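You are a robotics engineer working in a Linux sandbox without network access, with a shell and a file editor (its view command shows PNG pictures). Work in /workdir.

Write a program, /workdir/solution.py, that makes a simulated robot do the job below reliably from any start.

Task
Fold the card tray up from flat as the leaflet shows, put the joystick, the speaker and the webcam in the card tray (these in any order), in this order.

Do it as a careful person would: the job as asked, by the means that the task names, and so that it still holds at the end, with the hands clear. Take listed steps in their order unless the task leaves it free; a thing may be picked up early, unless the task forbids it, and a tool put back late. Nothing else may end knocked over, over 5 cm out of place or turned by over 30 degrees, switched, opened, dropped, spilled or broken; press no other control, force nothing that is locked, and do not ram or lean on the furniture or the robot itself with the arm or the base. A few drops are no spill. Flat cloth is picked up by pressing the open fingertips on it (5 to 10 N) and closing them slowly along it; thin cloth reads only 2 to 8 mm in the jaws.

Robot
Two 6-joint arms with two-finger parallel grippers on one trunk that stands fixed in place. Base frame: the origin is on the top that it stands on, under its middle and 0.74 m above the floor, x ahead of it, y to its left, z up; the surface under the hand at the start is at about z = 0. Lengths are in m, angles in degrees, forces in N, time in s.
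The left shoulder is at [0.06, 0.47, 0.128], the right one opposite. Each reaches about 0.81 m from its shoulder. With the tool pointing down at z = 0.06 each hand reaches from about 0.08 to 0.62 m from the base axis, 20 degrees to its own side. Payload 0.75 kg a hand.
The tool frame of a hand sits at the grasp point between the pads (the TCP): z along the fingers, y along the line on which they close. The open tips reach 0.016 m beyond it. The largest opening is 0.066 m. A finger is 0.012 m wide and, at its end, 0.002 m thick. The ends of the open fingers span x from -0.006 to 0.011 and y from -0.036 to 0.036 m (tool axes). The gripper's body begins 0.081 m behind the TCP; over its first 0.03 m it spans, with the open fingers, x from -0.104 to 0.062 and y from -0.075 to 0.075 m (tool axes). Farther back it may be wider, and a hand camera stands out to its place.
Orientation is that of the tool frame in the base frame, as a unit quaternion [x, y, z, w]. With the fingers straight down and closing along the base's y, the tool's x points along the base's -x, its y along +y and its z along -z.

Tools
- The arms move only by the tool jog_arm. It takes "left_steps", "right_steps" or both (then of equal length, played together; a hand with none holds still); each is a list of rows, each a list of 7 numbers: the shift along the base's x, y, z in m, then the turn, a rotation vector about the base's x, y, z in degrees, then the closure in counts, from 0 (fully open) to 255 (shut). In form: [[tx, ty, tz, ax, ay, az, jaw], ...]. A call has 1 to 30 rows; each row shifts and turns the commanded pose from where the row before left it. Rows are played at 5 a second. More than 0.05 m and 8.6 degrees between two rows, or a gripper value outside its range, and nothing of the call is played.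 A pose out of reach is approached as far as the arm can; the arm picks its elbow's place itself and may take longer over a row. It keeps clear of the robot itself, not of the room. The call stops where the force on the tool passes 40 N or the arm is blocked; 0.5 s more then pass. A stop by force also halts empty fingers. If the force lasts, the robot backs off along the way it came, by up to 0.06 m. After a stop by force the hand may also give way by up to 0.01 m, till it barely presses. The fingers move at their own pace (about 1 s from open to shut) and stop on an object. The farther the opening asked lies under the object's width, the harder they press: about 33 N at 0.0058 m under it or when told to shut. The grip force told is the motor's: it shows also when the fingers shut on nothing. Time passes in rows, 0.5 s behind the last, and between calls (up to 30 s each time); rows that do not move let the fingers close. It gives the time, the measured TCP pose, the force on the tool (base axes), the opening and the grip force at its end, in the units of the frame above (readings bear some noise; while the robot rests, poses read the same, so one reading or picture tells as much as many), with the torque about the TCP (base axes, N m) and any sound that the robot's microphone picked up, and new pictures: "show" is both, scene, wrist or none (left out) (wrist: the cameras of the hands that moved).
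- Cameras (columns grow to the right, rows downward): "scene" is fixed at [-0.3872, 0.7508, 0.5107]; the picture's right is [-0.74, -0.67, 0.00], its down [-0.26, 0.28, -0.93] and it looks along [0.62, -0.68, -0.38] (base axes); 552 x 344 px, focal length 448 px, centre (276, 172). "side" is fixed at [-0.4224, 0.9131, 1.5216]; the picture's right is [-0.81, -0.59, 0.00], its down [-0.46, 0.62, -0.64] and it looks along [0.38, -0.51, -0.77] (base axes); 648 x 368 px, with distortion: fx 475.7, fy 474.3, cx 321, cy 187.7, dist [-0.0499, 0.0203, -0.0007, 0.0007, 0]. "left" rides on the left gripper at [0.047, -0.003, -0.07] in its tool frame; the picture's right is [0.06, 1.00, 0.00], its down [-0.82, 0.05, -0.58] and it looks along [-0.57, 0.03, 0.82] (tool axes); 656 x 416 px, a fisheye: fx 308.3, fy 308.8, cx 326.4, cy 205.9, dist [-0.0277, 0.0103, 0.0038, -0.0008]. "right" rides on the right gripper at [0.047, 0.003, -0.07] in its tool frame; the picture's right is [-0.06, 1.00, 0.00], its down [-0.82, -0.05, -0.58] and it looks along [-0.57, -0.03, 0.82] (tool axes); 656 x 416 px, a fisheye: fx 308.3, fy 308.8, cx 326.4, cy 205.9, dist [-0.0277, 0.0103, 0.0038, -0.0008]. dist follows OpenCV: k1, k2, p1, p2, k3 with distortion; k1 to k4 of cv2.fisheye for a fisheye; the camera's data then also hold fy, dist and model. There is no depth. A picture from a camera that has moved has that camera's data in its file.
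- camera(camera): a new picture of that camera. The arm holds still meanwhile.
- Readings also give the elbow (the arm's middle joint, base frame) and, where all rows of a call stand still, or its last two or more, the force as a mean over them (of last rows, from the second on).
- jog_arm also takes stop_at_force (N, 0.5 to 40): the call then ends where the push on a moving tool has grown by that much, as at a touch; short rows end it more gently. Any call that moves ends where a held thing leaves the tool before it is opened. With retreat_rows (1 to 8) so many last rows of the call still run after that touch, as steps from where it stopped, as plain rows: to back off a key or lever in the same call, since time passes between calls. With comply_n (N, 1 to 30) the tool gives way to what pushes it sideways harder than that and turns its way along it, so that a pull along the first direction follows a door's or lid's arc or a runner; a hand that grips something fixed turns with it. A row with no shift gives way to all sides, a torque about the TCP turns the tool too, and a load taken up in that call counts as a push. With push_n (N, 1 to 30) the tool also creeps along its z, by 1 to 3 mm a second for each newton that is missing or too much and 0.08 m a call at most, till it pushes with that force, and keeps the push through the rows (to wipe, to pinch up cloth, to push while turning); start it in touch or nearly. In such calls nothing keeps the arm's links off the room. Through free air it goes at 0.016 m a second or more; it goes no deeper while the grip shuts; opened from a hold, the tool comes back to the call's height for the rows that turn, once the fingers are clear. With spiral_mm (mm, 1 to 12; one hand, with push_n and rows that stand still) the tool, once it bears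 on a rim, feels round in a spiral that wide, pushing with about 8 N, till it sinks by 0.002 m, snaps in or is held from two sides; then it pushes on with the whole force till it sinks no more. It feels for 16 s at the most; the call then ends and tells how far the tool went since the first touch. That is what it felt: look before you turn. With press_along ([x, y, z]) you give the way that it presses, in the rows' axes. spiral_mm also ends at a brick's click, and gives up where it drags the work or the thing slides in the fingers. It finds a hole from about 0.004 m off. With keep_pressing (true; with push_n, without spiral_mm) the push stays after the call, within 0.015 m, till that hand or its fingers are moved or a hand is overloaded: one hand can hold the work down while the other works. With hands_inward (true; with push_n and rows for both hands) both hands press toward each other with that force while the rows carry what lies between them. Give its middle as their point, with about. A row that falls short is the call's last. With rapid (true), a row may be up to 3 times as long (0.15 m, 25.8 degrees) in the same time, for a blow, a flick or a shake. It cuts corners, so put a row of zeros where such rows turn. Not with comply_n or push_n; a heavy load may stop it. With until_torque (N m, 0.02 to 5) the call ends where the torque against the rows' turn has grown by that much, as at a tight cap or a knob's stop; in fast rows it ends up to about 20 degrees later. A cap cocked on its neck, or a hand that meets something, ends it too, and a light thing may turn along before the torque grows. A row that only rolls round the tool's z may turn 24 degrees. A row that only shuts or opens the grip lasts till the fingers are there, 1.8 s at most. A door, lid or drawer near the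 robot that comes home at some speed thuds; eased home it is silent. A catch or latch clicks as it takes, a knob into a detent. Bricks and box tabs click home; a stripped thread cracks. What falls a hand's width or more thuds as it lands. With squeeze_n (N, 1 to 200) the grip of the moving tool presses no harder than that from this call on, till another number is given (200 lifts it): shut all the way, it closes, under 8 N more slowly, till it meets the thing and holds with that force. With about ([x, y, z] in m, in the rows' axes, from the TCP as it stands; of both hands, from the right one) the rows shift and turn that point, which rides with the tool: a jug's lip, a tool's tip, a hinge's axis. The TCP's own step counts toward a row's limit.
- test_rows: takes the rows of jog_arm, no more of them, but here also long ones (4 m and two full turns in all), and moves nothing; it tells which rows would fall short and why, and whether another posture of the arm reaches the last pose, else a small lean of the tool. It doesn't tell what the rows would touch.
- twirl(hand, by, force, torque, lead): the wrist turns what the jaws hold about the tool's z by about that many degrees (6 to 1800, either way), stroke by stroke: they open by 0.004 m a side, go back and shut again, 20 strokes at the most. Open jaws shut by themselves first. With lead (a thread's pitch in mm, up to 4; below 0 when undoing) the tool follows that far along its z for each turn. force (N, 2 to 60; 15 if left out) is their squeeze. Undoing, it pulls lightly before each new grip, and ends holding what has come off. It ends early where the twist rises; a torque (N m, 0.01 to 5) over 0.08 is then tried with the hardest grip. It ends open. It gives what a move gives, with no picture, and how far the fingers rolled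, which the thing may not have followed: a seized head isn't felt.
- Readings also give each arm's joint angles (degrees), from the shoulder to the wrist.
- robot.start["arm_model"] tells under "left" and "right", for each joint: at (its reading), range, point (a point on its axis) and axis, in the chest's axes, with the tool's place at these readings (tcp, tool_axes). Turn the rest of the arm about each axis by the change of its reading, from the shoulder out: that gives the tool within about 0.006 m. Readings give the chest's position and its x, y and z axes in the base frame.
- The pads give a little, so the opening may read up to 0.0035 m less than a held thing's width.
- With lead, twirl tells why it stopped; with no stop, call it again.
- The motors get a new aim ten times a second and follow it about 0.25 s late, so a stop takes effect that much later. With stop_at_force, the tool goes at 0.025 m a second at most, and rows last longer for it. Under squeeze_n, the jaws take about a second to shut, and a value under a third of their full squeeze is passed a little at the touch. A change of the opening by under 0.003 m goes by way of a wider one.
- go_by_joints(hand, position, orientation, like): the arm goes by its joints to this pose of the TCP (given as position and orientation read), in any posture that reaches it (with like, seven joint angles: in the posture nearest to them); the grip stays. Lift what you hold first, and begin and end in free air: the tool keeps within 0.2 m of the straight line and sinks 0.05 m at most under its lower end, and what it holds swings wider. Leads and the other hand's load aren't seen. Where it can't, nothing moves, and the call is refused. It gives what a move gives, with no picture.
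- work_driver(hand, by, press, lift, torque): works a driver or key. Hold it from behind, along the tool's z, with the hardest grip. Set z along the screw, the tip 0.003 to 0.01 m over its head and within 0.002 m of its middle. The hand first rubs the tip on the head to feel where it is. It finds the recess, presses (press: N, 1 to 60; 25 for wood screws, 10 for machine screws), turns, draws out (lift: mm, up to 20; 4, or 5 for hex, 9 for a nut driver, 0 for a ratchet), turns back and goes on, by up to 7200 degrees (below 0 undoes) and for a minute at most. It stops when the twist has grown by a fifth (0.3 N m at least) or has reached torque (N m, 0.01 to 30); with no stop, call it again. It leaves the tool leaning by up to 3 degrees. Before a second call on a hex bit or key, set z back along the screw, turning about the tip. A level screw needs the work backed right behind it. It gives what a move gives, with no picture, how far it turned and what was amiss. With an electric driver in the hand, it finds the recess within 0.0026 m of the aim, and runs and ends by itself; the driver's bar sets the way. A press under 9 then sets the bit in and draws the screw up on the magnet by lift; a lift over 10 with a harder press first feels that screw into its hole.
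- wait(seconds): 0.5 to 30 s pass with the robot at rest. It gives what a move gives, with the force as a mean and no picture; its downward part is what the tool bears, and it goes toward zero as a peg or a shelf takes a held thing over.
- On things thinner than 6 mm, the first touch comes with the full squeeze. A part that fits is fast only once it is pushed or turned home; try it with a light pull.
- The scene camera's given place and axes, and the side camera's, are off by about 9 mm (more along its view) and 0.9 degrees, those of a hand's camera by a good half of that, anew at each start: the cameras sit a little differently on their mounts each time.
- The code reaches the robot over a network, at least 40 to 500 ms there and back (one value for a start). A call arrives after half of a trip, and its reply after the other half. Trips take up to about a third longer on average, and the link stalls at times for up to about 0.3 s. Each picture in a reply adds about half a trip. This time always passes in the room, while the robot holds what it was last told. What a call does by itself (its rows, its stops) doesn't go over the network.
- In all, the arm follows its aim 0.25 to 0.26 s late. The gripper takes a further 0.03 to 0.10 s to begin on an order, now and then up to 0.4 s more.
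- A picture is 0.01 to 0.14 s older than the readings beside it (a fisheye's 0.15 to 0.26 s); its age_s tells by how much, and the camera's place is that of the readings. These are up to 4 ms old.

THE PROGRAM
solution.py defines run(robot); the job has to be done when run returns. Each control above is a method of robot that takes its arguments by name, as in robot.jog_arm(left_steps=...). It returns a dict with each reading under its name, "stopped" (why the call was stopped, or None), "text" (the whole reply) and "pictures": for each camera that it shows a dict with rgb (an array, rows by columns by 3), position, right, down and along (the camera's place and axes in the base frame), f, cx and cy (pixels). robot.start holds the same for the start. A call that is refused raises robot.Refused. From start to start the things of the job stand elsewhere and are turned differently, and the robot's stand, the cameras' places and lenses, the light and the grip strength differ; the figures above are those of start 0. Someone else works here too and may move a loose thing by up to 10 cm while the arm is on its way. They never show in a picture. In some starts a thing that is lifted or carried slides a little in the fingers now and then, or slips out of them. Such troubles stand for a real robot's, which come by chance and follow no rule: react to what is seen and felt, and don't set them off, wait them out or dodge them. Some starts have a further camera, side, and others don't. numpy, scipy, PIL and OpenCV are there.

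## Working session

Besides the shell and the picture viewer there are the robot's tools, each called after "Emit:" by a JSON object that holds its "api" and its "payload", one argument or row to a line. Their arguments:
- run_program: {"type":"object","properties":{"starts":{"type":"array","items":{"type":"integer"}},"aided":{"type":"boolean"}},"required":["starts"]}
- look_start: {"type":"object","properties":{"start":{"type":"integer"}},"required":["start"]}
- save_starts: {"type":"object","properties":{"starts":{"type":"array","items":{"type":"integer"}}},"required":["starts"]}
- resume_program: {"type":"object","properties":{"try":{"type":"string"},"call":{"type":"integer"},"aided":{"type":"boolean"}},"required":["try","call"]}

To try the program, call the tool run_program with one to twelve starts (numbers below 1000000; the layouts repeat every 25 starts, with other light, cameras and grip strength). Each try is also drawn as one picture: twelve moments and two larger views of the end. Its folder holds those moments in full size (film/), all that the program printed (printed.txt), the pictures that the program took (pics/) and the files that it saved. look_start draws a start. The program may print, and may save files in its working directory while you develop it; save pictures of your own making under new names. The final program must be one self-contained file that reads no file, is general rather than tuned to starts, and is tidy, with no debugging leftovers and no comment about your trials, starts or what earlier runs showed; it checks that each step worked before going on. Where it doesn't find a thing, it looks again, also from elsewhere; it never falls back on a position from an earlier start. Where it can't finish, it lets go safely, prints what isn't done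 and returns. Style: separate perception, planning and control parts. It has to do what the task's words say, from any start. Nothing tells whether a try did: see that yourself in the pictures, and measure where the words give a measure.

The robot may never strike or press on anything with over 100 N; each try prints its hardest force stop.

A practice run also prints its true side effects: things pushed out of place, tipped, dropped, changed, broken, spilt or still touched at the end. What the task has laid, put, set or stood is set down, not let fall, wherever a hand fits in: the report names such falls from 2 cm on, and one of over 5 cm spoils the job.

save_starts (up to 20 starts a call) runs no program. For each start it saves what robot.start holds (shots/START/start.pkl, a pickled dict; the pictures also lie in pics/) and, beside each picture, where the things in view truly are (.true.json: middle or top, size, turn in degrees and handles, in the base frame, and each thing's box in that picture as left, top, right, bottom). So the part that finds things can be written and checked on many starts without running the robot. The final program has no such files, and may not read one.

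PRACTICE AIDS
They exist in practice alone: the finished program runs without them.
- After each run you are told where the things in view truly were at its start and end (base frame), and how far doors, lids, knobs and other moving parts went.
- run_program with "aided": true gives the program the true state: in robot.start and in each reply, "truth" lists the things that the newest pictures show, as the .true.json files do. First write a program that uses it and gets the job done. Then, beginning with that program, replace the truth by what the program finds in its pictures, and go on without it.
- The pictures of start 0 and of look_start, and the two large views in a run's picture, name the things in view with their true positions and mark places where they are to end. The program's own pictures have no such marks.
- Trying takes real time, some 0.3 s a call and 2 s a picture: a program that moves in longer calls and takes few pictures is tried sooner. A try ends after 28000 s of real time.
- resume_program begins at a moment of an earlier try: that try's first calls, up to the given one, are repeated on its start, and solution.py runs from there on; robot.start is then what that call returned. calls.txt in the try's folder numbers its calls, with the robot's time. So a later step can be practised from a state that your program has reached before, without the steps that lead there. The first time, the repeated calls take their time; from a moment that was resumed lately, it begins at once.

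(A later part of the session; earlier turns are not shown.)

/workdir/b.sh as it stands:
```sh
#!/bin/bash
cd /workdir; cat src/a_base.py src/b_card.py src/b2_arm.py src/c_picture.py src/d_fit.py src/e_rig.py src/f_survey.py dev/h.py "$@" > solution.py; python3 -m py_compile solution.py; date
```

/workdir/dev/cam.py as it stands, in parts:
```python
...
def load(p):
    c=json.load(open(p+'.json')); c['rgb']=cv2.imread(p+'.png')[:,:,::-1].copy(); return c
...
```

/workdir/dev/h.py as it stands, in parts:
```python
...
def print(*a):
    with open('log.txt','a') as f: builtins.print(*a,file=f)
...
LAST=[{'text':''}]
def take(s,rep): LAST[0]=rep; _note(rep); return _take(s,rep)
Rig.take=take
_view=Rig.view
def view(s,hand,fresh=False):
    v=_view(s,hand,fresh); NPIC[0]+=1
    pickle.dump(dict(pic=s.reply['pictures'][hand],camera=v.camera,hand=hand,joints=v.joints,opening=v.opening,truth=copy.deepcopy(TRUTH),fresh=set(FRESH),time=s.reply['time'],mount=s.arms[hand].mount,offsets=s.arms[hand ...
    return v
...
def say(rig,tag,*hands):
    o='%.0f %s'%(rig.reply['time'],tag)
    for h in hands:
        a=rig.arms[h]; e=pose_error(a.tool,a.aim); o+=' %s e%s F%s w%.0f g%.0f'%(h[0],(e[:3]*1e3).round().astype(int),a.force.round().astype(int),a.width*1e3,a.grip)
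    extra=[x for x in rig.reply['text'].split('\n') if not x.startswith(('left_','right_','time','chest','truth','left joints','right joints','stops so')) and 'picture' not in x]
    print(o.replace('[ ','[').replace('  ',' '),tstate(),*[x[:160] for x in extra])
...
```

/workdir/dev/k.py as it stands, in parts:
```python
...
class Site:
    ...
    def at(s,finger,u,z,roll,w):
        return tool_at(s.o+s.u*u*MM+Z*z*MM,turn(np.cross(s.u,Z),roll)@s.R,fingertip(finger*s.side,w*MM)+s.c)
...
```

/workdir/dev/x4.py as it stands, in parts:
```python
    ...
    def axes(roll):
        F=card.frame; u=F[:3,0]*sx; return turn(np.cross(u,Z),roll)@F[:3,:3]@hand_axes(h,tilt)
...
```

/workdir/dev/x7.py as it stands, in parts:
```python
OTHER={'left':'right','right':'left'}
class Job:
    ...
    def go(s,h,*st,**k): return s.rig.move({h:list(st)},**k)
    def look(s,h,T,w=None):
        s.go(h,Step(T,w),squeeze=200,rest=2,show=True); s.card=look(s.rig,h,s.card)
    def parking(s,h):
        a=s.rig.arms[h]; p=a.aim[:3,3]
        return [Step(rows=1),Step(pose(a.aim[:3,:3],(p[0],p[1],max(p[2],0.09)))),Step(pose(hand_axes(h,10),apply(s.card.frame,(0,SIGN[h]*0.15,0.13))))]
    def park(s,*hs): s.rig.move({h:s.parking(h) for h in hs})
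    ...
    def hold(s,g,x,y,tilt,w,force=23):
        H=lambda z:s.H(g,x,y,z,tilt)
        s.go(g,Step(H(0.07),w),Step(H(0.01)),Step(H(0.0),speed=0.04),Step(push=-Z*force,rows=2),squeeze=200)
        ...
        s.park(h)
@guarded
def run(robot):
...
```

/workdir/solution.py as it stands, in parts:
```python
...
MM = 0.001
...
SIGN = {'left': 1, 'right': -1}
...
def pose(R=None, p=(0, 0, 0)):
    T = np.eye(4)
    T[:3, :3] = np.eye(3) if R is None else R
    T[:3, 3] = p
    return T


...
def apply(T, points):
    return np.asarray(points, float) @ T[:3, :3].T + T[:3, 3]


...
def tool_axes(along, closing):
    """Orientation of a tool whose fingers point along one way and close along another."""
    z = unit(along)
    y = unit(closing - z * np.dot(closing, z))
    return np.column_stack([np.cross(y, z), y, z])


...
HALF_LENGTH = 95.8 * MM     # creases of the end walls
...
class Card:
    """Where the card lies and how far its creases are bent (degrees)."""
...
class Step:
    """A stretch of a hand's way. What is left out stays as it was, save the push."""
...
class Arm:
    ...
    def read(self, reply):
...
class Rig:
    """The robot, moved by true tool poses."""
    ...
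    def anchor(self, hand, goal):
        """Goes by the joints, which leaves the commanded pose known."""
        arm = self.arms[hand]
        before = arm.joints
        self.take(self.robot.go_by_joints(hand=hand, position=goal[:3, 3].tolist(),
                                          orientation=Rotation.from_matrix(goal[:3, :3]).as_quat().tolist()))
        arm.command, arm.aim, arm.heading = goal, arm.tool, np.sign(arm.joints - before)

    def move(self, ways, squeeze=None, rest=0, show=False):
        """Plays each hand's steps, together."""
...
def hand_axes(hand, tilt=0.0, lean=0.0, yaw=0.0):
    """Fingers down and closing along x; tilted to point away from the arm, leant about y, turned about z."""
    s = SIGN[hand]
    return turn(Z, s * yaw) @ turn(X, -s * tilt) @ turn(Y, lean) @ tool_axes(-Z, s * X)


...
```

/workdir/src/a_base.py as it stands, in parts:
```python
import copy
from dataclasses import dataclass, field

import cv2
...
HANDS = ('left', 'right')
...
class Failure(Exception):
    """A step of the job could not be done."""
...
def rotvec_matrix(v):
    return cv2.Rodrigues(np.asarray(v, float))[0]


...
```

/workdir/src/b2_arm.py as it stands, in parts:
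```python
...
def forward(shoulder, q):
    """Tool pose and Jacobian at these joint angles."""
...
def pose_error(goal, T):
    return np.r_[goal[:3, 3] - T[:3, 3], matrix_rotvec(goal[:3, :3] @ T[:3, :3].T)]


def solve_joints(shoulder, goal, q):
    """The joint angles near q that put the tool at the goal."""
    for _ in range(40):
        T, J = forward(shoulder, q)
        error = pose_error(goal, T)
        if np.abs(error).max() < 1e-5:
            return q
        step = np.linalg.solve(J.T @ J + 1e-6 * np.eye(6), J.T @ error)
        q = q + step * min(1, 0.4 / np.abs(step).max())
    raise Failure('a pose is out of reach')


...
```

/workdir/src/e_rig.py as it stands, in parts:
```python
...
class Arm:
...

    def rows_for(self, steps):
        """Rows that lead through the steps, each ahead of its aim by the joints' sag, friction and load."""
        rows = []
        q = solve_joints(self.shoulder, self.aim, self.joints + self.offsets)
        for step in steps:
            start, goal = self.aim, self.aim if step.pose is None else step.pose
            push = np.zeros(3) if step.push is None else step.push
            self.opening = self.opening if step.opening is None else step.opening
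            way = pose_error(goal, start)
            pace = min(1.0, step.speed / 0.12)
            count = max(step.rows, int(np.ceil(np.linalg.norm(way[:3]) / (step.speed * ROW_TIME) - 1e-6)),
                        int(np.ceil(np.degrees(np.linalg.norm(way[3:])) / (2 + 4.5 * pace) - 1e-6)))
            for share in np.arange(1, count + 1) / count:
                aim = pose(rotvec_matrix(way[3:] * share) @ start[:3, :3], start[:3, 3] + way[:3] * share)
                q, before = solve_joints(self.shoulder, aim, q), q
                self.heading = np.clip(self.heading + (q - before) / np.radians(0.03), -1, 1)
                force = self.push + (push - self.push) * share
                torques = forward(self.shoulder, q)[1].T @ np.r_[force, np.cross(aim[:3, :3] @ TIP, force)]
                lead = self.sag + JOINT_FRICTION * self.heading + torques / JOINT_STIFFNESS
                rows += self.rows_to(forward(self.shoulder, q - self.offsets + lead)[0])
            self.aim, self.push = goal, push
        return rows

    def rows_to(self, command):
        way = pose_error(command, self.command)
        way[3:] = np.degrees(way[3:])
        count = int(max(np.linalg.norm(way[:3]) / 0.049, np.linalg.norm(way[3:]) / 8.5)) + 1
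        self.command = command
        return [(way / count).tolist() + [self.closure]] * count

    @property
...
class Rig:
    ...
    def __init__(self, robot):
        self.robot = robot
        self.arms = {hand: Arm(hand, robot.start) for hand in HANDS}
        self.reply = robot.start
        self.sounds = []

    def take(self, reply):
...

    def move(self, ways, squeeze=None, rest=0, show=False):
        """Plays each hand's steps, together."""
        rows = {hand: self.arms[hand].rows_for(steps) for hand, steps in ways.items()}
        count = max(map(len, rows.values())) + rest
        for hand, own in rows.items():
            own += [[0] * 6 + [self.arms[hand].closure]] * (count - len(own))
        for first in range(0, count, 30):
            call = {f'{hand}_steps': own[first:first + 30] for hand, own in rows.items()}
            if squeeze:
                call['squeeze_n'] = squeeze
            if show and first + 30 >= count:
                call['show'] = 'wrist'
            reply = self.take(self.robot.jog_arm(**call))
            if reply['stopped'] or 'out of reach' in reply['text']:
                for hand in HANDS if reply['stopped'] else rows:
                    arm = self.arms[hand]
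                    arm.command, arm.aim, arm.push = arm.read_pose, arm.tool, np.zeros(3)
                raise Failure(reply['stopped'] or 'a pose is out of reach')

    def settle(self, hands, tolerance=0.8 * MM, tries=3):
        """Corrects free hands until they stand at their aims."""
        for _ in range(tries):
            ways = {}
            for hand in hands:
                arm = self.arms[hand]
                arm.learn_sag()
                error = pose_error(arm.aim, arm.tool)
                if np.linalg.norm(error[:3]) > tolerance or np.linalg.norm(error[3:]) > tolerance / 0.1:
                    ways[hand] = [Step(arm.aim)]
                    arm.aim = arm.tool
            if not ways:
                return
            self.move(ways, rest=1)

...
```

View /workdir/start0/pics/000_scene.png

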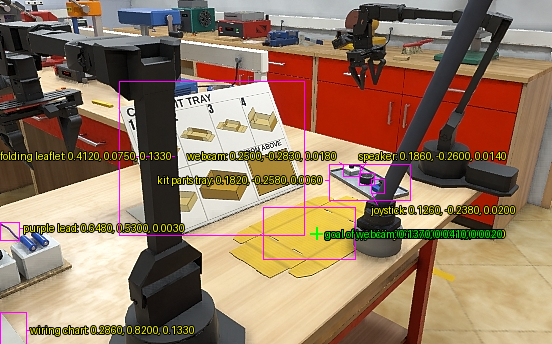

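View /workdir/runs/022_start12/film.png

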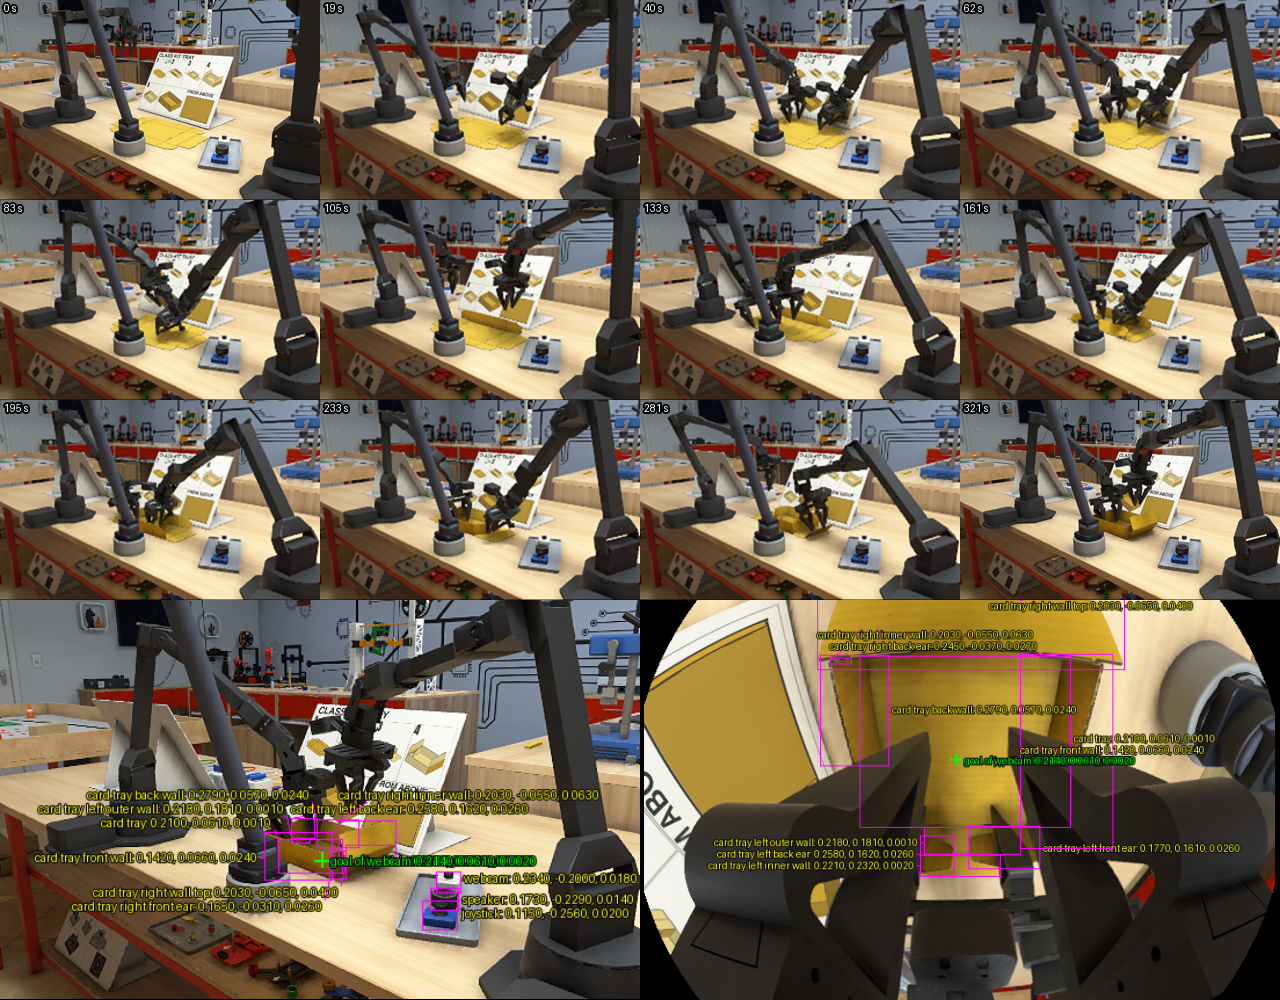

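```bash
cd /workdir && cat runs/022_start5/log.txt | tail -n +14 | cut -c1-200; tail -5 runs/022_start12/calls.txt | cut -c1-200; wc -l runs/022_start12/calls.txt; cat tmp/lay.py | head -30; python3 tmp/lay.py
```

```text
lift wA 63.9 g9 mini 5.6 w 63.3 wB 56.5 g11 at 6.2 alone 6.5 top 36.3 w 51.1 -> (163 61 1 y-2 t0) b=14
56 over l e[4 -1 3] F[3 0 6] w45 g1 (163 61 1 y-2 t0) b=138
 tip 136.9 wall 137.5
 tip 139.8 wall 139.9
66 held l e[8 -3 6] F[4 0 8] w46 g2 (162 61 1 y-2 t0) b=146 lb=-20 rb=-20
69 free l e[-1 0 -3] F[-1 -1 -5] w45 g0 (162 61 1 y-2 t0) b=86 lb=-7 rb=-7
77 shift l e[-9 -2 0] F[0 -8 5] w60 g0 (204 121 1 y-1 t0) b=86 lb=-7 rb=-7
lift wA 64.2 g5 mini 0.0 w 54.3 wB 60.5 g12 at 0.7 alone 0.7 top 0.6 w 48.5 -> (205 122 1 y-1 t0) b~86 lb=-7 rb=-7
lift wA 62.5 g7 mini 5.2 w 62.0 wB 62.5 g13 at 5.8 alone 6.1 top 38.8 w 52.4 -> (207 120 1 y-1 t0) f=16 b~86 lb=-7 rb=-7
136 over l e[-6 -3 4] F[-9 7 10] w46 g3 (207 120 1 y-1 t0) f=137 b=86 lb=-7 rb=-7
 tip 136.4 wall 137.3
 tip 141.7 wall 142.1
143 held l e[-6 -5 4] F[-4 -4 6] w45 g2 (208 120 1 y-1 t0) f=161 b=86 lf=-72 lb=-7 rf=-72 rb=-7
146 free l e[-1 0 0] F[1 0 -5] w45 g0 (208 120 1 y-1 t0) f=94 b=86 lf=-37 lb=-7 rf=-37 rb=-7
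157 ear50 l e[2 0 1] F[6 0 -3] w30 g0 (208 119 1 y-1 t0) f=94 b=86 lf=-37 lb=48 rf=-37 rb=-7
159 ear135 l e[1 0 0] F[-3 4 1] w30 g0 (208 118 1 y-1 t0) f=94 b=84 lf=-37 lb=135 rf=-37 rb=-7
168 free l e[1 1 1] F[0 0 -5] w30 g0 (207 118 1 y-1 t0) f=94 b=84 lf=-37 lb=80 rf=-37 rb=-7
173 ear50 l e[1 0 2] F[-4 4 2] w30 g0 (207 118 1 y-1 t0) f=92 b=84 lf=50 lb=80 rf=-37 rb=-7
175 ear155 l e[2 1 1] F[4 -2 -1] w29 g0 (207 118 1 y-1 t0) f=84 b=84 lf=155 lb=94 rf=-37 rb=-7
184 free l e[1 0 1] F[0 -1 -4] w29 g0 (210 117 1 y-3 t0) f=84 b=75 lf=92 lb=64 rf=-36 rb=-7
195 ear50 r e[1 2 3] F[-1 -8 1] w30 g0 (211 117 1 y-3 t0) f=84 b=84 lf=92 lb=64 rf=-36 rb=52
198 ear147 r e[-2 0 2] F[-5 -8 2] w30 g0 (211 117 1 y-3 t0) f=84 b=81 lf=92 lb=64 rf=-36 rb=143
204 free r e[-1 1 -2] F[0 0 -6] w30 g0 (211 117 1 y-3 t0) f=84 b=80 lf=92 lb=64 rf=-36 rb=82
208 ear50 r e[-2 2 2] F[-4 -6 2] w30 g0 (211 117 1 y-3 t0) f=86 b=80 lf=92 lb=64 rf=50 rb=82
210 ear147 r e[-1 1 2] F[-1 -9 1] w30 g0 (211 117 1 y-3 t0) f=84 b=80 lf=92 lb=64 rf=151 rb=93
216 free r e[0 1 -2] F[0 0 -4] w30 g0 (211 117 1 y-3 t0) f=82 b=74 lf=92 lb=64 rf=86 rb=65
flap w 62.7 top 40.3 w 59.0 (211 119 1 y-3 t0) f=87 b~74 lf=91 lb=64 rf=86 rb=65 ri=10
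243 start r e[0 1 2] F[-2 -2 2] w0 g24 (211 119 1 y-3 t0) f=87 b=73 lf=91 lb=64 rf=86 rb=65 ri=10
244 a30 r e[0 -2 -4] F[2 -2 -6] w0 g24 (211 119 1 y-3 t0) f=87 b=73 lf=91 lb=64 rf=86 rb=65 ro=9 rt=10 ri=24
247 a75 r e[0 -2 0] F[-2 -8 0] w0 g24 (211 119 1 y-3 t0) f=87 b=73 lf=91 lb=64 rf=87 rb=80 ro=62 rt=9 ri=24
249 b30 r e[0 -1 1] F[-3 -10  0] w0 g24 (211 119 1 y-3 t0) f=87 b=73 lf=91 lb=64 rf=90 rb=92 ro=91 rt=11 ri=26
251 b75 r e[0 0 4] F[0 -1 6] w0 g24 (211 119 1 y-3 t0) f=86 b=76 lf=91 lb=64 rf=113 rb=95 ro=92 rt=20 ri=67
255 open r e[0 1 3] F[-2 -10  2] w46 g0 (209 70 1 y-3 t0) f=86 b=79 lf=91 lb=64 rf=90 rb=89 ro=89 rt=20 ri=106
256 down r e[0 -1 0] F[0 2 2] w29 g0 (208 52 1 y-3 t0) f=86 b=80 lf=91 lb=64 rf=87 rb=82 ro=50 rt=9 ri=55
257 down2 r e[1 0 0] F[2 6 0] w14 g0 (208 52 1 y-3 t0) f=86 b=80 lf=91 lb=64 rf=86 rb=82 ro=50 rt=9 ri=55
259 clamp r e[1 -2 -5] F[4 12 -2] w0 g0 (208 52 1 y-3 t0) f=86 b=80 lf=91 lb=64 rf=86 rb=82 ro=50 rt=9 ri=55
261 free r e[2 -1 -8] F[0 2 -4] w26 g0 (208 52 1 y-3 t0) f=86 b=80 lf=91 lb=64 rf=86 rb=82 ro=50 rt=9 ri=55
270 shift l e[12 15 -1] F[-1 26 24] w60 g0 (202 0 1 y0 t0) f=86 b=80 lf=90 lb=65 rf=86 rb=81 ro~50 rt=9 ri=54
line 794, in run line 953, in run line 833, in shift line 826, in park line 681, in move <run_path>.Failure: a pose is out of reach ['left hand out of reach, approached as far as the arm can: row 3 (r
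119 310.1 s jog_arm
120 312.5 s jog_arm
121 316.7 s jog_arm
122 319.8 s jog_arm
123 321.1 s jog_arm
123 runs/022_start12/calls.txt
import json,glob,numpy as np
for s in range(25):
    T={}
    for f in glob.glob('/workdir/shots/%d/pics/*.true.json'%s):
        d=json.load(open(f))
        for t in (d if isinstance(d,list) else d.get('things',d)): T[t['name']]=t
    c=T['card tray']; l=T.get('folding leaflet'); k=T.get('kit parts tray')
    yaw=np.radians(c['yaw']+90); R=np.array([[np.cos(yaw),-np.sin(yaw)],[np.sin(yaw),np.cos(yaw)]]); o=np.array(c['centre'][:2])
    s_='%2d card %4.0f %4.0f %4.0f'%(s,*(o*1e3),c['yaw']+90)
    if l:
        ly=np.radians(l['yaw']+90); n=np.array([np.cos(ly),np.sin(ly)]); foot=np.array(l['centre'][:2])-n*0.0965
        g=[((foot-(o+R@p))@n)*1e3 for p in ((.1132,.093),(.1132,-.093))]
        s_+=' leaf foot %4.0f %4.0f yaw %3.0f gapL %3.0f gapR %3.0f'%(*(foot*1e3),l['yaw']+90,*g)
    p=R.T@(-o); s_+=' pole in card %4.0f %4.0f'%(*(p*1e3),)
    if k:
        ky=np.radians(k['yaw']); K=np.array([[np.cos(ky),-np.sin(ky)],[np.sin(ky),np.cos(ky)]])
        g=np.array([(a*.055,b*.11) for a in np.linspace(-1,1,9) for b in np.linspace(-1,1,17)])@K.T+k['centre'][:2]; q=(g-o)@R
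        m=np.abs(q[:,0])<0.07; s_+=' kit %4.0f %4.0f gapY %4.0f'%(*(np.array(k['centre'][:2])*1e3),(-q[m,1].max()-.195)*1e3 if m.any() else 999)
    print(s_, [n for n,t in T.items() if 'centre' in t and np.hypot(t['centre'][0]-.2,t['centre'][1])<.42 and not n.startswith(('card','kit','fold','joy','spea','webc'))])
 0 card  133   41   -4 leaf foot  316   83 yaw  -5 gapL  67 gapR  64 pole in card -130  -50 kit  182 -258 gapY   17 []
 1 card  155   28   14 leaf foot  314  102 yaw  -3 gapL  73 gapR  19 pole in card -157   10 kit  259 -268 gapY    5 []
 2 card  156   35    7 pole in card -159  -16 kit  136 -290 gapY   64 []
 3 card  130  100    0 pole in card -130 -100 []
 4 card  146  100   -1 leaf foot  320  104 yaw   5 gapL  51 gapR  71 pole in card -144 -103 kit  223 -223 gapY   17 []
 5 card  165   62    0 leaf foot  329   98 yaw  -7 gapL  58 gapR  35 pole in card -165  -62 []
 6 card  133  105   -1 leaf foot  320  125 yaw -13 gapL  86 gapR  48 pole in card -131 -107 []
 7 card  152  112   -9 leaf foot  307   63 yaw  10 gapL   7 gapR  67 pole in card -133 -134 []
 8 card  175  101   -2 leaf foot  319   18 yaw   1 gapL  24 gapR  34 pole in card -171 -107 kit  201 -232 gapY   15 []
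 9 card  166  108   -5 leaf foot  310   -5 yaw  -6 gapL  43 gapR  40 pole in card -156 -122 kit  163 -240 gapY   31 []
10 card  143   34    0 pole in card -143  -34 kit   98 -271 gapY   44 []
11 card  161  107   -3 leaf foot  292  117 yaw -10 gapL  26 gapR   4 pole in card -155 -115 []
12 card  182   60    3 leaf foot  326  124 yaw  -2 gapL  37 gapR  20 pole in card -185  -50 kit  169 -231 gapY    3 []
13 card  154   87    1 leaf foot  281   98 yaw   2 gapL  12 gapR  15 pole in card -155  -84 kit  265 -240 gapY   84 []
14 card  166   95  -10 leaf foot  296   62 yaw  -8 gapL  17 gapR  24 pole in card -147 -122 []
15 card  137  -43   -3 leaf foot  318  -70 yaw   1 gapL  61 gapR  74 pole in card -139   36 kit  227 -357 gapY   59 []
16 card  165  110   -1 leaf foot  313   53 yaw  -1 gapL  35 gapR  35 pole in card -163 -113 kit  111 -237 gapY   67 []
17 card  129  107    2 leaf foot  299  125 yaw   7 gapL  50 gapR  67 pole in card -133 -102 kit  230 -276 gapY  108 []
18 card  134   98   -1 leaf foot  291   -2 yaw   2 gapL  35 gapR  45 pole in card -132 -100 kit  134 -259 gapY   49 []
19 card  132   73    1 leaf foot  312   69 yaw  10 gapL  50 gapR  79 pole in card -133  -71 kit  198 -289 gapY   65 []
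20 card  184   81   -5 leaf foot  321   89 yaw   8 gapL   6 gapR  48 pole in card -176  -97 []
21 card  147   96    3 pole in card -152  -88 kit   86 -246 gapY   92 []
22 card  149   66    0 leaf foot  271  121 yaw   2 gapL   7 gapR  14 pole in card -149  -66 kit  270 -261 gapY   36 []
23 card  138   20   -3 pole in card -137  -27 kit  234 -324 gapY  113 []
24 card  130   78    2 leaf foot  269  148 yaw   6 gapL  26 gapR  39 pole in card -133  -73 kit  217 -248 gapY   81 []
```

```bash
cd /workdir && sed -n 96,116p runs/022_start12/calls.txt | tr '\n' ';'; echo; head -13 runs/022_start12/log.txt | tail -3; python3 - <<'E'
import pickle,glob,numpy as np
np.set_printoptions(precision=4,suppress=True,linewidth=200)
for f in sorted(glob.glob('/workdir/runs/022_start12/v*.pkl'))[9:]:
    d=pickle.load(open(f,'rb')); print(f[-8:],d['hand'],d['time'],d['camera'][:3,3])
print(d['truth']['card tray']); print(d['truth']['card tray right inner wall'])
E
cat runs/022_start12/printed.txt | tail -30 | cut -c1-200; wc -l runs/022_start5/calls.txt; grep -n "23[0-9]\.\|24[0-4]\." runs/022_start5/calls.txt | tr '\n' ';'
```

```text
96 256.8 s jog_arm;97 258.8 s jog_arm;98 263.6 s jog_arm;99 266.0 s jog_arm;100 267.7 s jog_arm;101 269.7 s jog_arm;102 270.9 s jog_arm;103 272.2 s jog_arm;104 273.8 s jog_arm;105 275.8 s jog_arm;106 280.6 s jog_arm;107 283.1 s jog_arm;108 285.3 s jog_arm;109 288.4 s jog_arm;110 291.6 s jog_arm;111 293.9 s jog_arm;112 296.9 s jog_arm;113 299.0 s jog_arm;114 300.8 s jog_arm;115 303.0 s jog_arm;116 305.2 s jog_arm;
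left [ 1.2  0.5 -0.4 -2.2 -1.   1.5] [-3.1  2.3 -1.6  3.  -0.3 -9.9]
right [ 0.1  0.5 -0.5 -1.6 -0.2 -1.6] [ -4.4   3.5  -1.4 -11.4   4.    6.2]
[188.   57.2   3.1] 0.24844820437189294
v010.pkl right 22.3 [ 0.1627 -0.1194  0.186 ]
v011.pkl right 27.6 [ 0.2811 -0.091   0.1085]
v012.pkl left 27.6 [0.2596 0.1897 0.1413]
v013.pkl right 53.2 [ 0.2849 -0.089   0.1114]
v014.pkl left 53.2 [0.2612 0.1876 0.1422]
v015.pkl left 79.9 [0.2719 0.1814 0.1253]
v016.pkl left 114.4 [0.2159 0.3442 0.1951]
v017.pkl left 116.8 [0.1215 0.2784 0.112 ]
v018.pkl right 116.8 [0.1236 0.0018 0.1424]
v019.pkl left 144.2 [0.1162 0.2453 0.1239]
v020.pkl left 167.7 [0.2072 0.3443 0.1483]
v021.pkl right 208.4 [ 0.2082 -0.0991  0.146 ]
v022.pkl right 251.8 [ 0.1636 -0.0503  0.144 ]
v023.pkl right 267.7 [ 0.1681 -0.0502  0.1389]
v024.pkl right 285.3 [ 0.1689 -0.0875  0.1514]
{'name': 'card tray', 'centre': [0.216, 0.128, 0.001], 'size': [0.191, 0.132, 0.002], 'yaw': -94.0, 'tilt': 0, 'foot_top_z': [0.0, 0.002]}
{'name': 'card tray right inner wall', 'centre': [0.205, -0.041, 0.008], 'handles': [[0.205, -0.056, 0.012]], 'moves': 'turns', 'axis': [-1.0, 0.06, 0.0], 'pivot': [0.207, -0.019, 0.001], 'now': 16.0, 'shut_open': [90.0, 0.0]}
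116 runs/022_start5/calls.txt
98:98 232.8 s jog_arm;99:99 235.0 s jog_arm;100:100 237.0 s jog_arm;101:101 239.7 s jog_arm;102:102 242.7 s jog_arm;103:103 244.4 s jog_arm;
```

```bash
cd /workdir && python3 - <<'E'
s=open('dev/x7.py').read()
open('dev/j7.py','w').write(s[:s.index('@guarded')])
E
cat > dev/r.py <<'E'
def resumed(robot,run,place):
    import glob,types
    st=pickle.load(open('/workdir/shots/%d/start.pkl'%int(run.split('start')[-1]),'rb'))
    rig=Rig(types.SimpleNamespace(start=st)); rig.robot=robot; rig.take(robot.start)
    for f in sorted(glob.glob('/workdir/runs/%s/v*.pkl'%run))[10:]:
        d=pickle.load(open(f,'rb')); a=rig.arms[d['hand']]; a.offsets=d['offsets']; a.mount=d['mount']
    for a in rig.arms.values(): a.command=a.read_pose; a.aim=a.tool; a.opening=min(a.width,0.066)
    rig.move({h:[Step(pose(a.aim[:3,:3],a.aim[:3,3]+Z*0.03))] for h,a in rig.arms.items()})
    for h,a in rig.arms.items(): rig.anchor(h,a.read_pose)
    return rig,Card(np.array(place))
E
cat > dev/x8.py <<'E'
def flap2(s,h,b):
    rig=s.rig; g=OTHER[h]; sy=SIGN[h]; arm=rig.arms[h]
    site=lambda y=0.1427:Site(s.card,(0,sy*y),Y*sy,tool_axes(-Z,Y))
    s.look(h,site().at(-1,40,70,-20,0),0.0); print(s.card.place*[1e3,1e3,57.3])
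    s.hold(g,0,SIGN[g]*0.04,24,0.05)
    S=site(HALF_LENGTH); b=np.radians(b)
    def run(tag,pts):
        s.go(h,*[Step(S.at(-1,u,z,r,w),w*MM,speed=0.04) for u,z,r,w in pts]); say(rig,tag,h)
    edge=np.array([51.6+46*np.cos(b),46*np.sin(b)]); R=np.hypot(*edge); a0=np.degrees(np.arctan2(edge[1],edge[0]))
    def A(al):
        t=np.radians(al+a0); r=R-np.interp(al,[0,30,60],[3,2,0])
        return (r*np.cos(t)+3,max(3,r*np.sin(t)-np.interp(al,[0,50,80],[10,14,16])),-28,0)
    def back(u,z,roll,gap): return (u,z,roll,max(0,(gap-u)/np.cos(np.radians(roll))))
    def B(be,r=32):
        t=np.radians(90+be+np.degrees(b)*.85)
        return back(r*np.cos(t)+2*np.sin(t),47.7+r*np.sin(t)-2*np.cos(t),-28,6)
    run('start',[(108,40,-28,0),(106,3,-28,0),A(0)])
    run('a75',[A(a) for a in list(range(5,31,5))+list(range(35,76,8))])
    run('b30',[B(a) for a in range(0,31,10)]); run('b75',[B(a) for a in range(40,81,10)])
    run('c1',[back(-33,38,-20,4),back(-32,30,-14,3)])
    s.park(g)
    run('c2',[back(-28,22,-8,2.5),back(-22,16,-4,2)])
    run('c3',[back(-15,13,0,1.5),back(-11,12,0,1.5)])
    s.go(h,Step(S.at(-1,-5.5,12,0,6),0.0,rows=4),squeeze=25,rest=2); say(rig,'clamp',h)
    s.go(h,Step(S.at(-1,-15,12,0,26),0.026,rows=4),Step(S.at(-1,-15,80,0,26)),squeeze=200); say(rig,'free',h)
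    s.look(h,pose(hand_axes(h,10),apply(s.card.frame,(0,sy*0.06,0.12))),0.066); say(rig,'end',h)
@guarded
def run(robot):
    rig,card=resumed(robot,'022_start12',(0.221,0.126,-0.07)); j=Job(rig,card)
    flap2(j,'right',16)
E
sed -i "s/^START=.*/import re\nSTART=int(re.findall(r'start(\\\\d+)',os.getcwd()+' start0')[0])/" dev/h.py; ./b.sh dev/k.py dev/j7.py dev/r.py dev/x8.py; grep -n "START=" solution.py
```

```text
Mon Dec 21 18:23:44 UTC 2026
758:START=int(re.findall(r'start(\d+)',os.getcwd()+' start0')[0])
```

Emit:
{"api": "resume_program", "payload": {
  "try": "022_start12",
  "call": 108,
  "aided": true
}}

```text
start 12: the program ran to its end; ended at 318 s after 16 calls; force stops 0; side effects: none; picture: runs/023_start12/film.png
truly, at the start (base frame, m): card tray middle [0.182, 0.06, 0.001], turned -87.0 degrees; joystick middle [0.115, -0.256, 0.02], turned -65.0 degrees; card tray inside top [0.186, 0.06, 0.002], turned -87.0 degrees; speaker middle [0.173, -0.229, 0.014], turned -65.0 degrees; webcam middle [0.234, -0.2, 0.018], turned -65.0 degrees; purple plug middle [0.536, 0.501, 0.007], turned 90.0 degrees; purple plug middle [0.536, 0.559, 0.007], turned 90.0 degrees; purple lead middle [0.648, 0.53, 0.003]; kit parts tray middle [0.169, -0.231, 0.006], turned -65.0 degrees; white plug middle [0.536, 0.733, 0.007], turned 90.0 degrees; folding leaflet middle [0.422, 0.121, 0.133], turned -92.0 degrees; yellow lead middle [0.648, 0.646, 0.003]; wiring chart middle [0.286, 0.82, 0.133], turned 90.0 degrees; card tray left back ear middle [0.263, 0.187, 0.001], turned to 0.0 degrees (shut 90.0, open 0.0); card tray left inner wall middle [0.172, 0.23, 0.001], turned to 0.0 degrees (shut 90.0, open 0.0); white plug middle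 [0.536, 0.791, 0.007], turned 90.0 degrees
truly, at the end (base frame, m): card tray middle [0.198, 0.187, 0.001], turned -96.0 degrees; joystick middle [0.115, -0.256, 0.02], turned -65.0 degrees; card tray inside top [0.202, 0.186, 0.002], turned -96.0 degrees; speaker middle [0.173, -0.229, 0.014], turned -65.0 degrees; webcam middle [0.234, -0.2, 0.018], turned -65.0 degrees; card tray right inner wall middle [0.187, 0.072, 0.065], turned to 43.4 degrees (shut 90.0, open 0.0); card tray right wall top middle [0.186, 0.064, 0.042], turned to 15.8 degrees (shut 90.0, open 0.0); card tray right back ear middle [0.23, 0.089, 0.028], turned to 87.8 degrees (shut 90.0, open 0.0); card tray right outer wall middle [0.188, 0.078, 0.02], turned to 54.6 degrees (shut 90.0, open 0.0); card tray left back ear middle [0.251, 0.285, 0.028], turned to 69.8 degrees (shut 90.0, open 0.0); card tray left outer wall middle [0.21, 0.306, 0.001], turned to 0.4 degrees (shut 90.0, open 0.0); card tray left wall top middle [0.212, 0.331, 0.001], turned to -0.1 degrees (shut 90.0, open 0.0); card tray left inner wall middle [0.215, 0.357, 0.002], turned to -0.1 degrees (shut 90.0, open 0.0); card tray right front ear middle [0.099, 0.074, 0.001], turned to 0.3 degrees (shut 90.0, open 0.0); card tray back wall middle [0.268, 0.18, 0.024], turned to 79.5 degrees (shut 90.0, open 0.0); card tray left front ear middle [0.123, 0.317, 0.001], turned to 0.5 degrees (shut 90.0, open 0.0)
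truly, parts that move: card tray left back ear turns from 90 (shut) to 0 (open) degrees: 0 at the start, -16.8 to 147.2 on the way, 69.8 at the end; card tray left inner wall turns from 90 (shut) to 0 (open) degrees: 0 at the start, -0.1 to 0 on the way, -0.1 at the end; card tray left wall top turns from 90 (shut) to 0 (open) degrees: 0 at the start, -0.1 to 0 on the way, -0.1 at the end; card tray left outer wall turns from 90 (shut) to 0 (open) degrees: 0 at the start, 0 to 0.5 on the way, 0.4 at the end; card tray left front ear turns from 90 (shut) to 0 (open) degrees: 0 at the start, 0 to 0.5 on the way, 0.5 at the end; card tray right inner wall turns from 90 (shut) to 0 (open) degrees: 0 at the start, -0.2 to 84.4 on the way, 43.4 at the end; card tray right wall top turns from 90 (shut) to 0 (open) degrees: 0 at the start, -3.6 to 33.4 on the way, 15.8 at the end; card tray right outer wall turns from 90 (shut) to 0 (open) degrees: 0 at the start, -1.5 to 97.8 on the way, 54.6 at the end
```

```bash
cd /workdir && d=$(ls -d runs/* | tail -1); echo $d; cat $d/log.txt | cut -c1-260
```

```text
runs/023_start12
[212.8 127.5  -3.1]
294 start r e[1 -2 0] F[-3 -6 1] w0 g20 (206 130 1 y-4 t0) b=76 lb=70 rb=88 ri=8
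298 a75 r e[0 -3 -2] F[-3 -9 0] w0 g20 (206 131 1 y-4 t0) b=76 lb=70 rb=88 ro=63 rt=10 ri=27
300 b30 r e[1 -1 0] F[-2 -9 2] w30 g1 (206 131 1 y-4 t0) b=76 lb=70 rb=100 ro=93 rt=11 ri=28
302 b75 r e[1 0 6] F[1 1 8] w43 g1 (206 131 1 y-4 t0) b=75 lb=70 rb=115 ro=97 rt=22 ri=58
304 c1 r e[1 4 21] F[-5 -18 18] w35 g0 (206 131 1 y-4 t0) b=76 lb=70 rb=119 ro=98 rt=33 ri=49
308 c2 r e[2 12 33] F[-3 -11 22] w29 g14 (206 134 1 y-3 t0) b=77 lb=70 rb=121 ro=97 rt=24 ri=63
309 c3 r e[3 16 37] F[3 9 26] w25 g28 (206 134 1 y-3 t0) b=78 lb=70 rb=120 ro=97 rt=14 ri=76
311 clamp r e[3 17 37] F[3 15 24] w24 g27 (206 134 1 y-3 t0) b=78 lb=70 rb=119 ro=96 rt=6 ri=84
313 free r e[ 0 -1 -11] F[-1 0 -4] w26 g0 (204 149 1 y-3 t0) b=80 lb=70 rb=89 ro=66 rt=17 ri=48
318 end r e[0 -1 -7] F[-3 -10 -3] w66 g0 (198 187 1 y-6 t0) b=80 lb=70 rb=88 ro=55 rt=16 ri=43
```

```bash
cd /workdir && python3 - <<'E'
s=open('dev/x8.py').read()
a=s.index("    def B(be"); b=s.index("    s.go(h,Step(S.at(-1,-5.5")
s=s[:a]+'''    def B(ga,r,roll,gap):
        t=np.radians(ga)
        return back(r*np.cos(t)+2*np.sin(t),47.7+r*np.sin(t)-2*np.cos(t),roll,gap)
    run('start',[(108,40,-28,0),(106,3,-28,0),A(0)])
    run('a75',[A(a) for a in list(range(5,31,5))+list(range(35,76,8))])
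    run('b135',[B(100,38,-28,6),B(120,37,-22,6),B(135,35,-16,6)]); run('b165',[B(150,32,-12,5),B(165,28,-10,5)])
    run('b180',[B(180,24,-8,5)]); s.look(h,None)
    run('c1',[back(-23,38,-6,4)]); run('c2',[back(-22,30,-4,3)]); s.look(h,None)
    s.park(g)
    run('c3',[back(-20,22,-2,2.5),back(-17,16,0,2)])
    run('c4',[back(-11,12,0,1.5)])
'''+s[b:]
s=s.replace("(0.221,0.126,-0.07)","(0.213,0.128,-0.055)")
open('dev/x8.py','w').write(s)
s=open('dev/j7.py').read()
s=s.replace("s.go(h,Step(T,w),squeeze=200,rest=2,show=True); s.card","s.go(h,Step(T,w),squeeze=200,rest=2,show=True)\n        if T is None and w is None: s.rig.view(h); return\n        s.card")
open('dev/j7.py','w').write(s)
E
./b.sh dev/k.py dev/j7.py dev/r.py dev/x8.py
```

```text
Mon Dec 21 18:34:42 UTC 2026
```

Emit:
{"api": "resume_program", "payload": {
  "try": "022_start12",
  "call": 108,
  "aided": true
}}

```text
start 12: the program ran to its end; ended at 315 s after 17 calls; force stops 0; side effects: kit tray right side is still touched; kit tray right inner is still touched; picture: runs/024_start12/film.png
truly, at the start (base frame, m): card tray middle [0.182, 0.06, 0.001], turned -87.0 degrees; joystick middle [0.115, -0.256, 0.02], turned -65.0 degrees; card tray inside top [0.186, 0.06, 0.002], turned -87.0 degrees; speaker middle [0.173, -0.229, 0.014], turned -65.0 degrees; webcam middle [0.234, -0.2, 0.018], turned -65.0 degrees; purple plug middle [0.536, 0.501, 0.007], turned 90.0 degrees; purple plug middle [0.536, 0.559, 0.007], turned 90.0 degrees; purple lead middle [0.648, 0.53, 0.003]; kit parts tray middle [0.169, -0.231, 0.006], turned -65.0 degrees; white plug middle [0.536, 0.733, 0.007], turned 90.0 degrees; folding leaflet middle [0.422, 0.121, 0.133], turned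 -92.0 degrees; yellow lead middle [0.648, 0.646, 0.003]; wiring chart middle [0.286, 0.82, 0.133], turned 90.0 degrees; card tray left back ear middle [0.263, 0.187, 0.001], turned to 0.0 degrees (shut 90.0, open 0.0); card tray left inner wall middle [0.172, 0.23, 0.001], turned to 0.0 degrees (shut 90.0, open 0.0); white plug middle [0.536, 0.791, 0.007], turned 90.0 degrees
truly, at the end (base frame, m): card tray middle [0.203, 0.13, 0.001], turned -92.0 degrees; joystick middle [0.115, -0.256, 0.02], turned -65.0 degrees; card tray inside top [0.207, 0.129, 0.002], turned -92.0 degrees; speaker middle [0.173, -0.229, 0.014], turned -65.0 degrees; webcam middle [0.234, -0.2, 0.018], turned -65.0 degrees; card tray right inner wall middle [0.199, 0.041, 0.029], turned to 125.6 degrees (shut 90.0, open 0.0); card tray right outer wall middle [0.199, 0.034, 0.025], turned to 90.4 degrees (shut 90.0, open 0.0); card tray right wall top middle [0.199, 0.036, 0.05], turned to 44.8 degrees (shut 90.0, open 0.0); card tray right back ear middle [0.239, 0.035, 0.027], turned to 89.9 degrees (shut 90.0, open 0.0); card tray right front ear middle [0.11, 0.011, 0.001], turned to 0.3 degrees (shut 90.0, open 0.0); card tray back wall middle [0.272, 0.127, 0.025], turned to 83.0 degrees (shut 90.0, open 0.0); card tray left back ear middle [0.249, 0.231, 0.026], turned to 70.4 degrees (shut 90.0, open 0.0); card tray left wall top middle [0.209, 0.275, 0.001], turned to -0.1 degrees (shut 90.0, open 0.0); card tray left inner wall middle [0.21, 0.3, 0.001], turned to -0.1 degrees (shut 90.0, open 0.0); card tray left outer wall middle [0.208, 0.249, 0.001], turned to 0.1 degrees (shut 90.0, open 0.0); card tray front wall middle [0.113, 0.133, 0.001], turned to 0.3 degrees (shut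 90.0, open 0.0)
truly, parts that move: card tray left back ear turns from 90 (shut) to 0 (open) degrees: 0 at the start, 0 to 70.4 on the way, 70.4 at the end; card tray left inner wall turns from 90 (shut) to 0 (open) degrees: 0 at the start, -0.1 to 0 on the way, -0.1 at the end; card tray right inner wall turns from 90 (shut) to 0 (open) degrees: 7.6 at the start, 7.6 to 125.6 on the way, 125.6 at the end; card tray right wall top turns from 90 (shut) to 0 (open) degrees: 1.3 at the start, 1.3 to 44.9 on the way, 44.8 at the end; card tray right outer wall turns from 90 (shut) to 0 (open) degrees: -0 at the start, -0 to 92.9 on the way, 90.4 at the end; card tray right back ear turns from 90 (shut) to 0 (open) degrees: 88 at the start, 87.9 to 100.6 on the way, 89.9 at the end; card tray left wall top turns from 90 (shut) to 0 (open) degrees: -0.1 at the start, -0.1 to -0.1 on the way, -0.1 at the end; card tray left outer wall turns from 90 (shut) to 0 (open) degrees: 0.4 at the start, 0.1 to 0.4 on the way, 0.1 at the end
```

```bash
cd /workdir && d=$(ls -d runs/* | tail -1); echo $d; cat $d/log.txt | cut -c1-260; ls $d/pics
```

```text
runs/024_start12
[213.4 127.3  -2.6]
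294 start r e[1 -2 0] F[-3 -6 1] w0 g20 (206 130 1 y-4 t0) b=76 lb=70 rb=88 ri=8
298 a75 r e[0 -3 -2] F[-2 -10 -1] w0 g20 (206 130 1 y-4 t0) b=76 lb=70 rb=88 ro=63 rt=10 ri=27
300 b135 r e[1 -1 0] F[-3 -10  0] w31 g1 (206 131 1 y-4 t0) b=76 lb=70 rb=101 ro=93 rt=12 ri=30
302 b165 r e[1 0 1] F[-3 -10  1] w32 g0 (206 131 1 y-4 t0) b=76 lb=70 rb=96 ro=92 rt=20 ri=57
303 b180 r e[1 0 2] F[-2 -9 2] w30 g0 (206 131 1 y-4 t0) b=76 lb=70 rb=89 ro=89 rt=16 ri=78
307 c1 r e[1 2 7] F[-3 -11  6] w27 g0 (206 131 1 y-4 t0) b=77 lb=70 rb=92 ro=91 rt=15 ri=94
308 c2 r e[1 3 9] F[-2 -8 8] w25 g2 (206 131 1 y-4 t0) b=79 lb=70 rb=91 ro=91 rt=16 ri=105
313 c3 r e[1 3 14] F[-2 -7 11] w17 g7 (204 133 1 y-3 t0) b=81 lb=70 rb=90 ro=90 rt=27 ri=122
line 795, in run line 976, in run line 969, in flap2 line 953, in run line 821, in go line 681, in move <run_path>.Failure: stopped in row 1 (right hand): the held thing left the tool; the commanded pose is now the measured  [] (203 129 1 y-2 t0) b=83 lb=70 rb
142_right.json
142_right.png
146_right.json
146_right.png
154_right.json
154_right.png
157_right.json
157_right.png
```

```bash
cd /workdir && python3 - <<'E'
s=open('src/e_rig.py').read()
s=s.replace('''    def rows_for(self, steps):
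        """Rows that lead through the steps, each ahead of its aim by the joints' sag, friction and load."""
        rows = []
''','''    def commands_for(self, steps):
        """Poses and closures that lead through the steps, each ahead of its aim by sag, friction and load."""
        commands = []
''')
s=s.replace('''                rows += self.rows_to(forward(self.shoulder, q - self.offsets + lead)[0])
            self.aim, self.push = goal, push
        return rows

    def rows_to(self, command):
        way = pose_error(command, self.command)
        way[3:] = np.degrees(way[3:])
        count = int(max(np.linalg.norm(way[:3]) / 0.049, np.linalg.norm(way[3:]) / 8.5)) + 1
        self.command = command
        return [(way / count).tolist() + [self.closure]] * count
''','''                commands.append((forward(self.shoulder, q - self.offsets + lead)[0], self.closure))
            self.aim, self.push = goal, push
        return commands

    def row_to(self, command, closure):
        """The row toward a commanded pose, as far as one row may go."""
        way = pose_error(command, self.command)
        way /= max(1, np.linalg.norm(way[:3]) / 0.049, np.degrees(np.linalg.norm(way[3:])) / 8.5)
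        self.command = moved(self.command, way)
        return np.r_[way[:3], np.degrees(way[3:])].tolist() + [closure]
''')
s=s.replace('''                aim = pose(rotvec_matrix(way[3:] * share) @ start[:3, :3], start[:3, 3] + way[:3] * share)
''','''                aim = moved(start, way * share)
''')
a=s.index("    def move(self"); b=s.index("    def settle(")
s=s[:a]+'''    def move(self, ways, squeeze=None, rest=0, show=False):
        """Plays each hand's steps, together. Notes in self.slipped whether a held thing left a hand."""
        commands = {hand: self.arms[hand].commands_for(steps) for hand, steps in ways.items()}
        count = max(map(len, commands.values())) + rest
        for own in commands.values():
            own += own[-1:] * (count - len(own))
        self.slipped, played = False, 0
        while played < count:
            call = {f'{hand}_steps': [self.arms[hand].row_to(*command) for command in own[played:played + 30]]
                    for hand, own in commands.items()}
            if squeeze:
                call['squeeze_n'] = squeeze
            if show and played + 30 >= count:
                call['show'] = 'wrist'
            reply = self.take(self.robot.jog_arm(**call))
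            stop = reply['stopped']
            if stop and 'left the tool' in stop:
                self.slipped = True
                played += int(re.search(r'row (\\d+)', stop).group(1))
                for hand in commands:
                    self.arms[hand].command = self.arms[hand].read_pose
            elif stop or 'out of reach' in reply['text']:
                for hand in HANDS if stop else commands:
                    arm = self.arms[hand]
                    arm.command, arm.aim, arm.push = arm.read_pose, arm.tool, np.zeros(3)
                raise Failure(stop or 'a pose is out of reach')
            else:
                played += 30

'''+s[b:]
s=s.replace("        self.sounds = []\n","        self.slipped = False\n")
open('src/e_rig.py','w').write(s)
s=open('src/b2_arm.py').read()
s=s.replace('''def solve_joints(''','''def moved(T, way):
    """A pose shifted and turned along the base's axes."""
    return pose(rotvec_matrix(way[3:]) @ T[:3, :3], T[:3, 3] + way[:3])


def solve_joints(''')
open('src/b2_arm.py','w').write(s)
s=open('src/a_base.py').read()
s=s.replace("import copy\n","import copy\nimport re\n")
open('src/a_base.py','w').write(s)
s=open('dev/x8.py').read()
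a=s.index("    run('c4'"); b=s.index("    s.look(h,pose(hand_axes(h,10)")
s=s[:a]+'''    s.go(h,Step(S.at(-1,-15,20,0,18),0.018,rows=3),Step(S.at(-1,-14,13,0,17),0.017,speed=0.03),rest=2); say(rig,'c4',h)
    s.go(h,Step(S.at(-1,-5.5,13,0,6),0.0,rows=4),squeeze=12,rest=4); say(rig,'clamp',h)
    s.go(h,Step(),squeeze=200,rest=4); say(rig,'clamp2',h)
    s.go(h,Step(push=-Z*20,rows=4),rest=3); say(rig,'down',h)
    s.go(h,Step(S.at(-1,-5.5,13,8,6),push=-Z*20,rows=4),rest=3); say(rig,'roll',h)
    s.go(h,Step(S.at(-1,-15,13,0,26),0.026,rows=4),Step(S.at(-1,-15,80,0,26)),squeeze=200); say(rig,'free',h)
'''+s[b:]
s=s.replace("; s.look(h,None)","")
open('dev/x8.py','w').write(s)
s=open('dev/h.py').read()
s=s.replace("def take(s,rep): LAST[0]=rep;","def take(s,rep):\n    for l in rep.get('text','').split('\\n'):\n        if 'sound' in l.lower() or l.startswith('stopped'): print('  >>',l[:330])\n    LAST[0]=rep;")
open('dev/h.py','w').write(s)
E
./b.sh dev/k.py dev/j7.py dev/r.py dev/x8.py
```

```text
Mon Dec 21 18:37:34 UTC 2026
```

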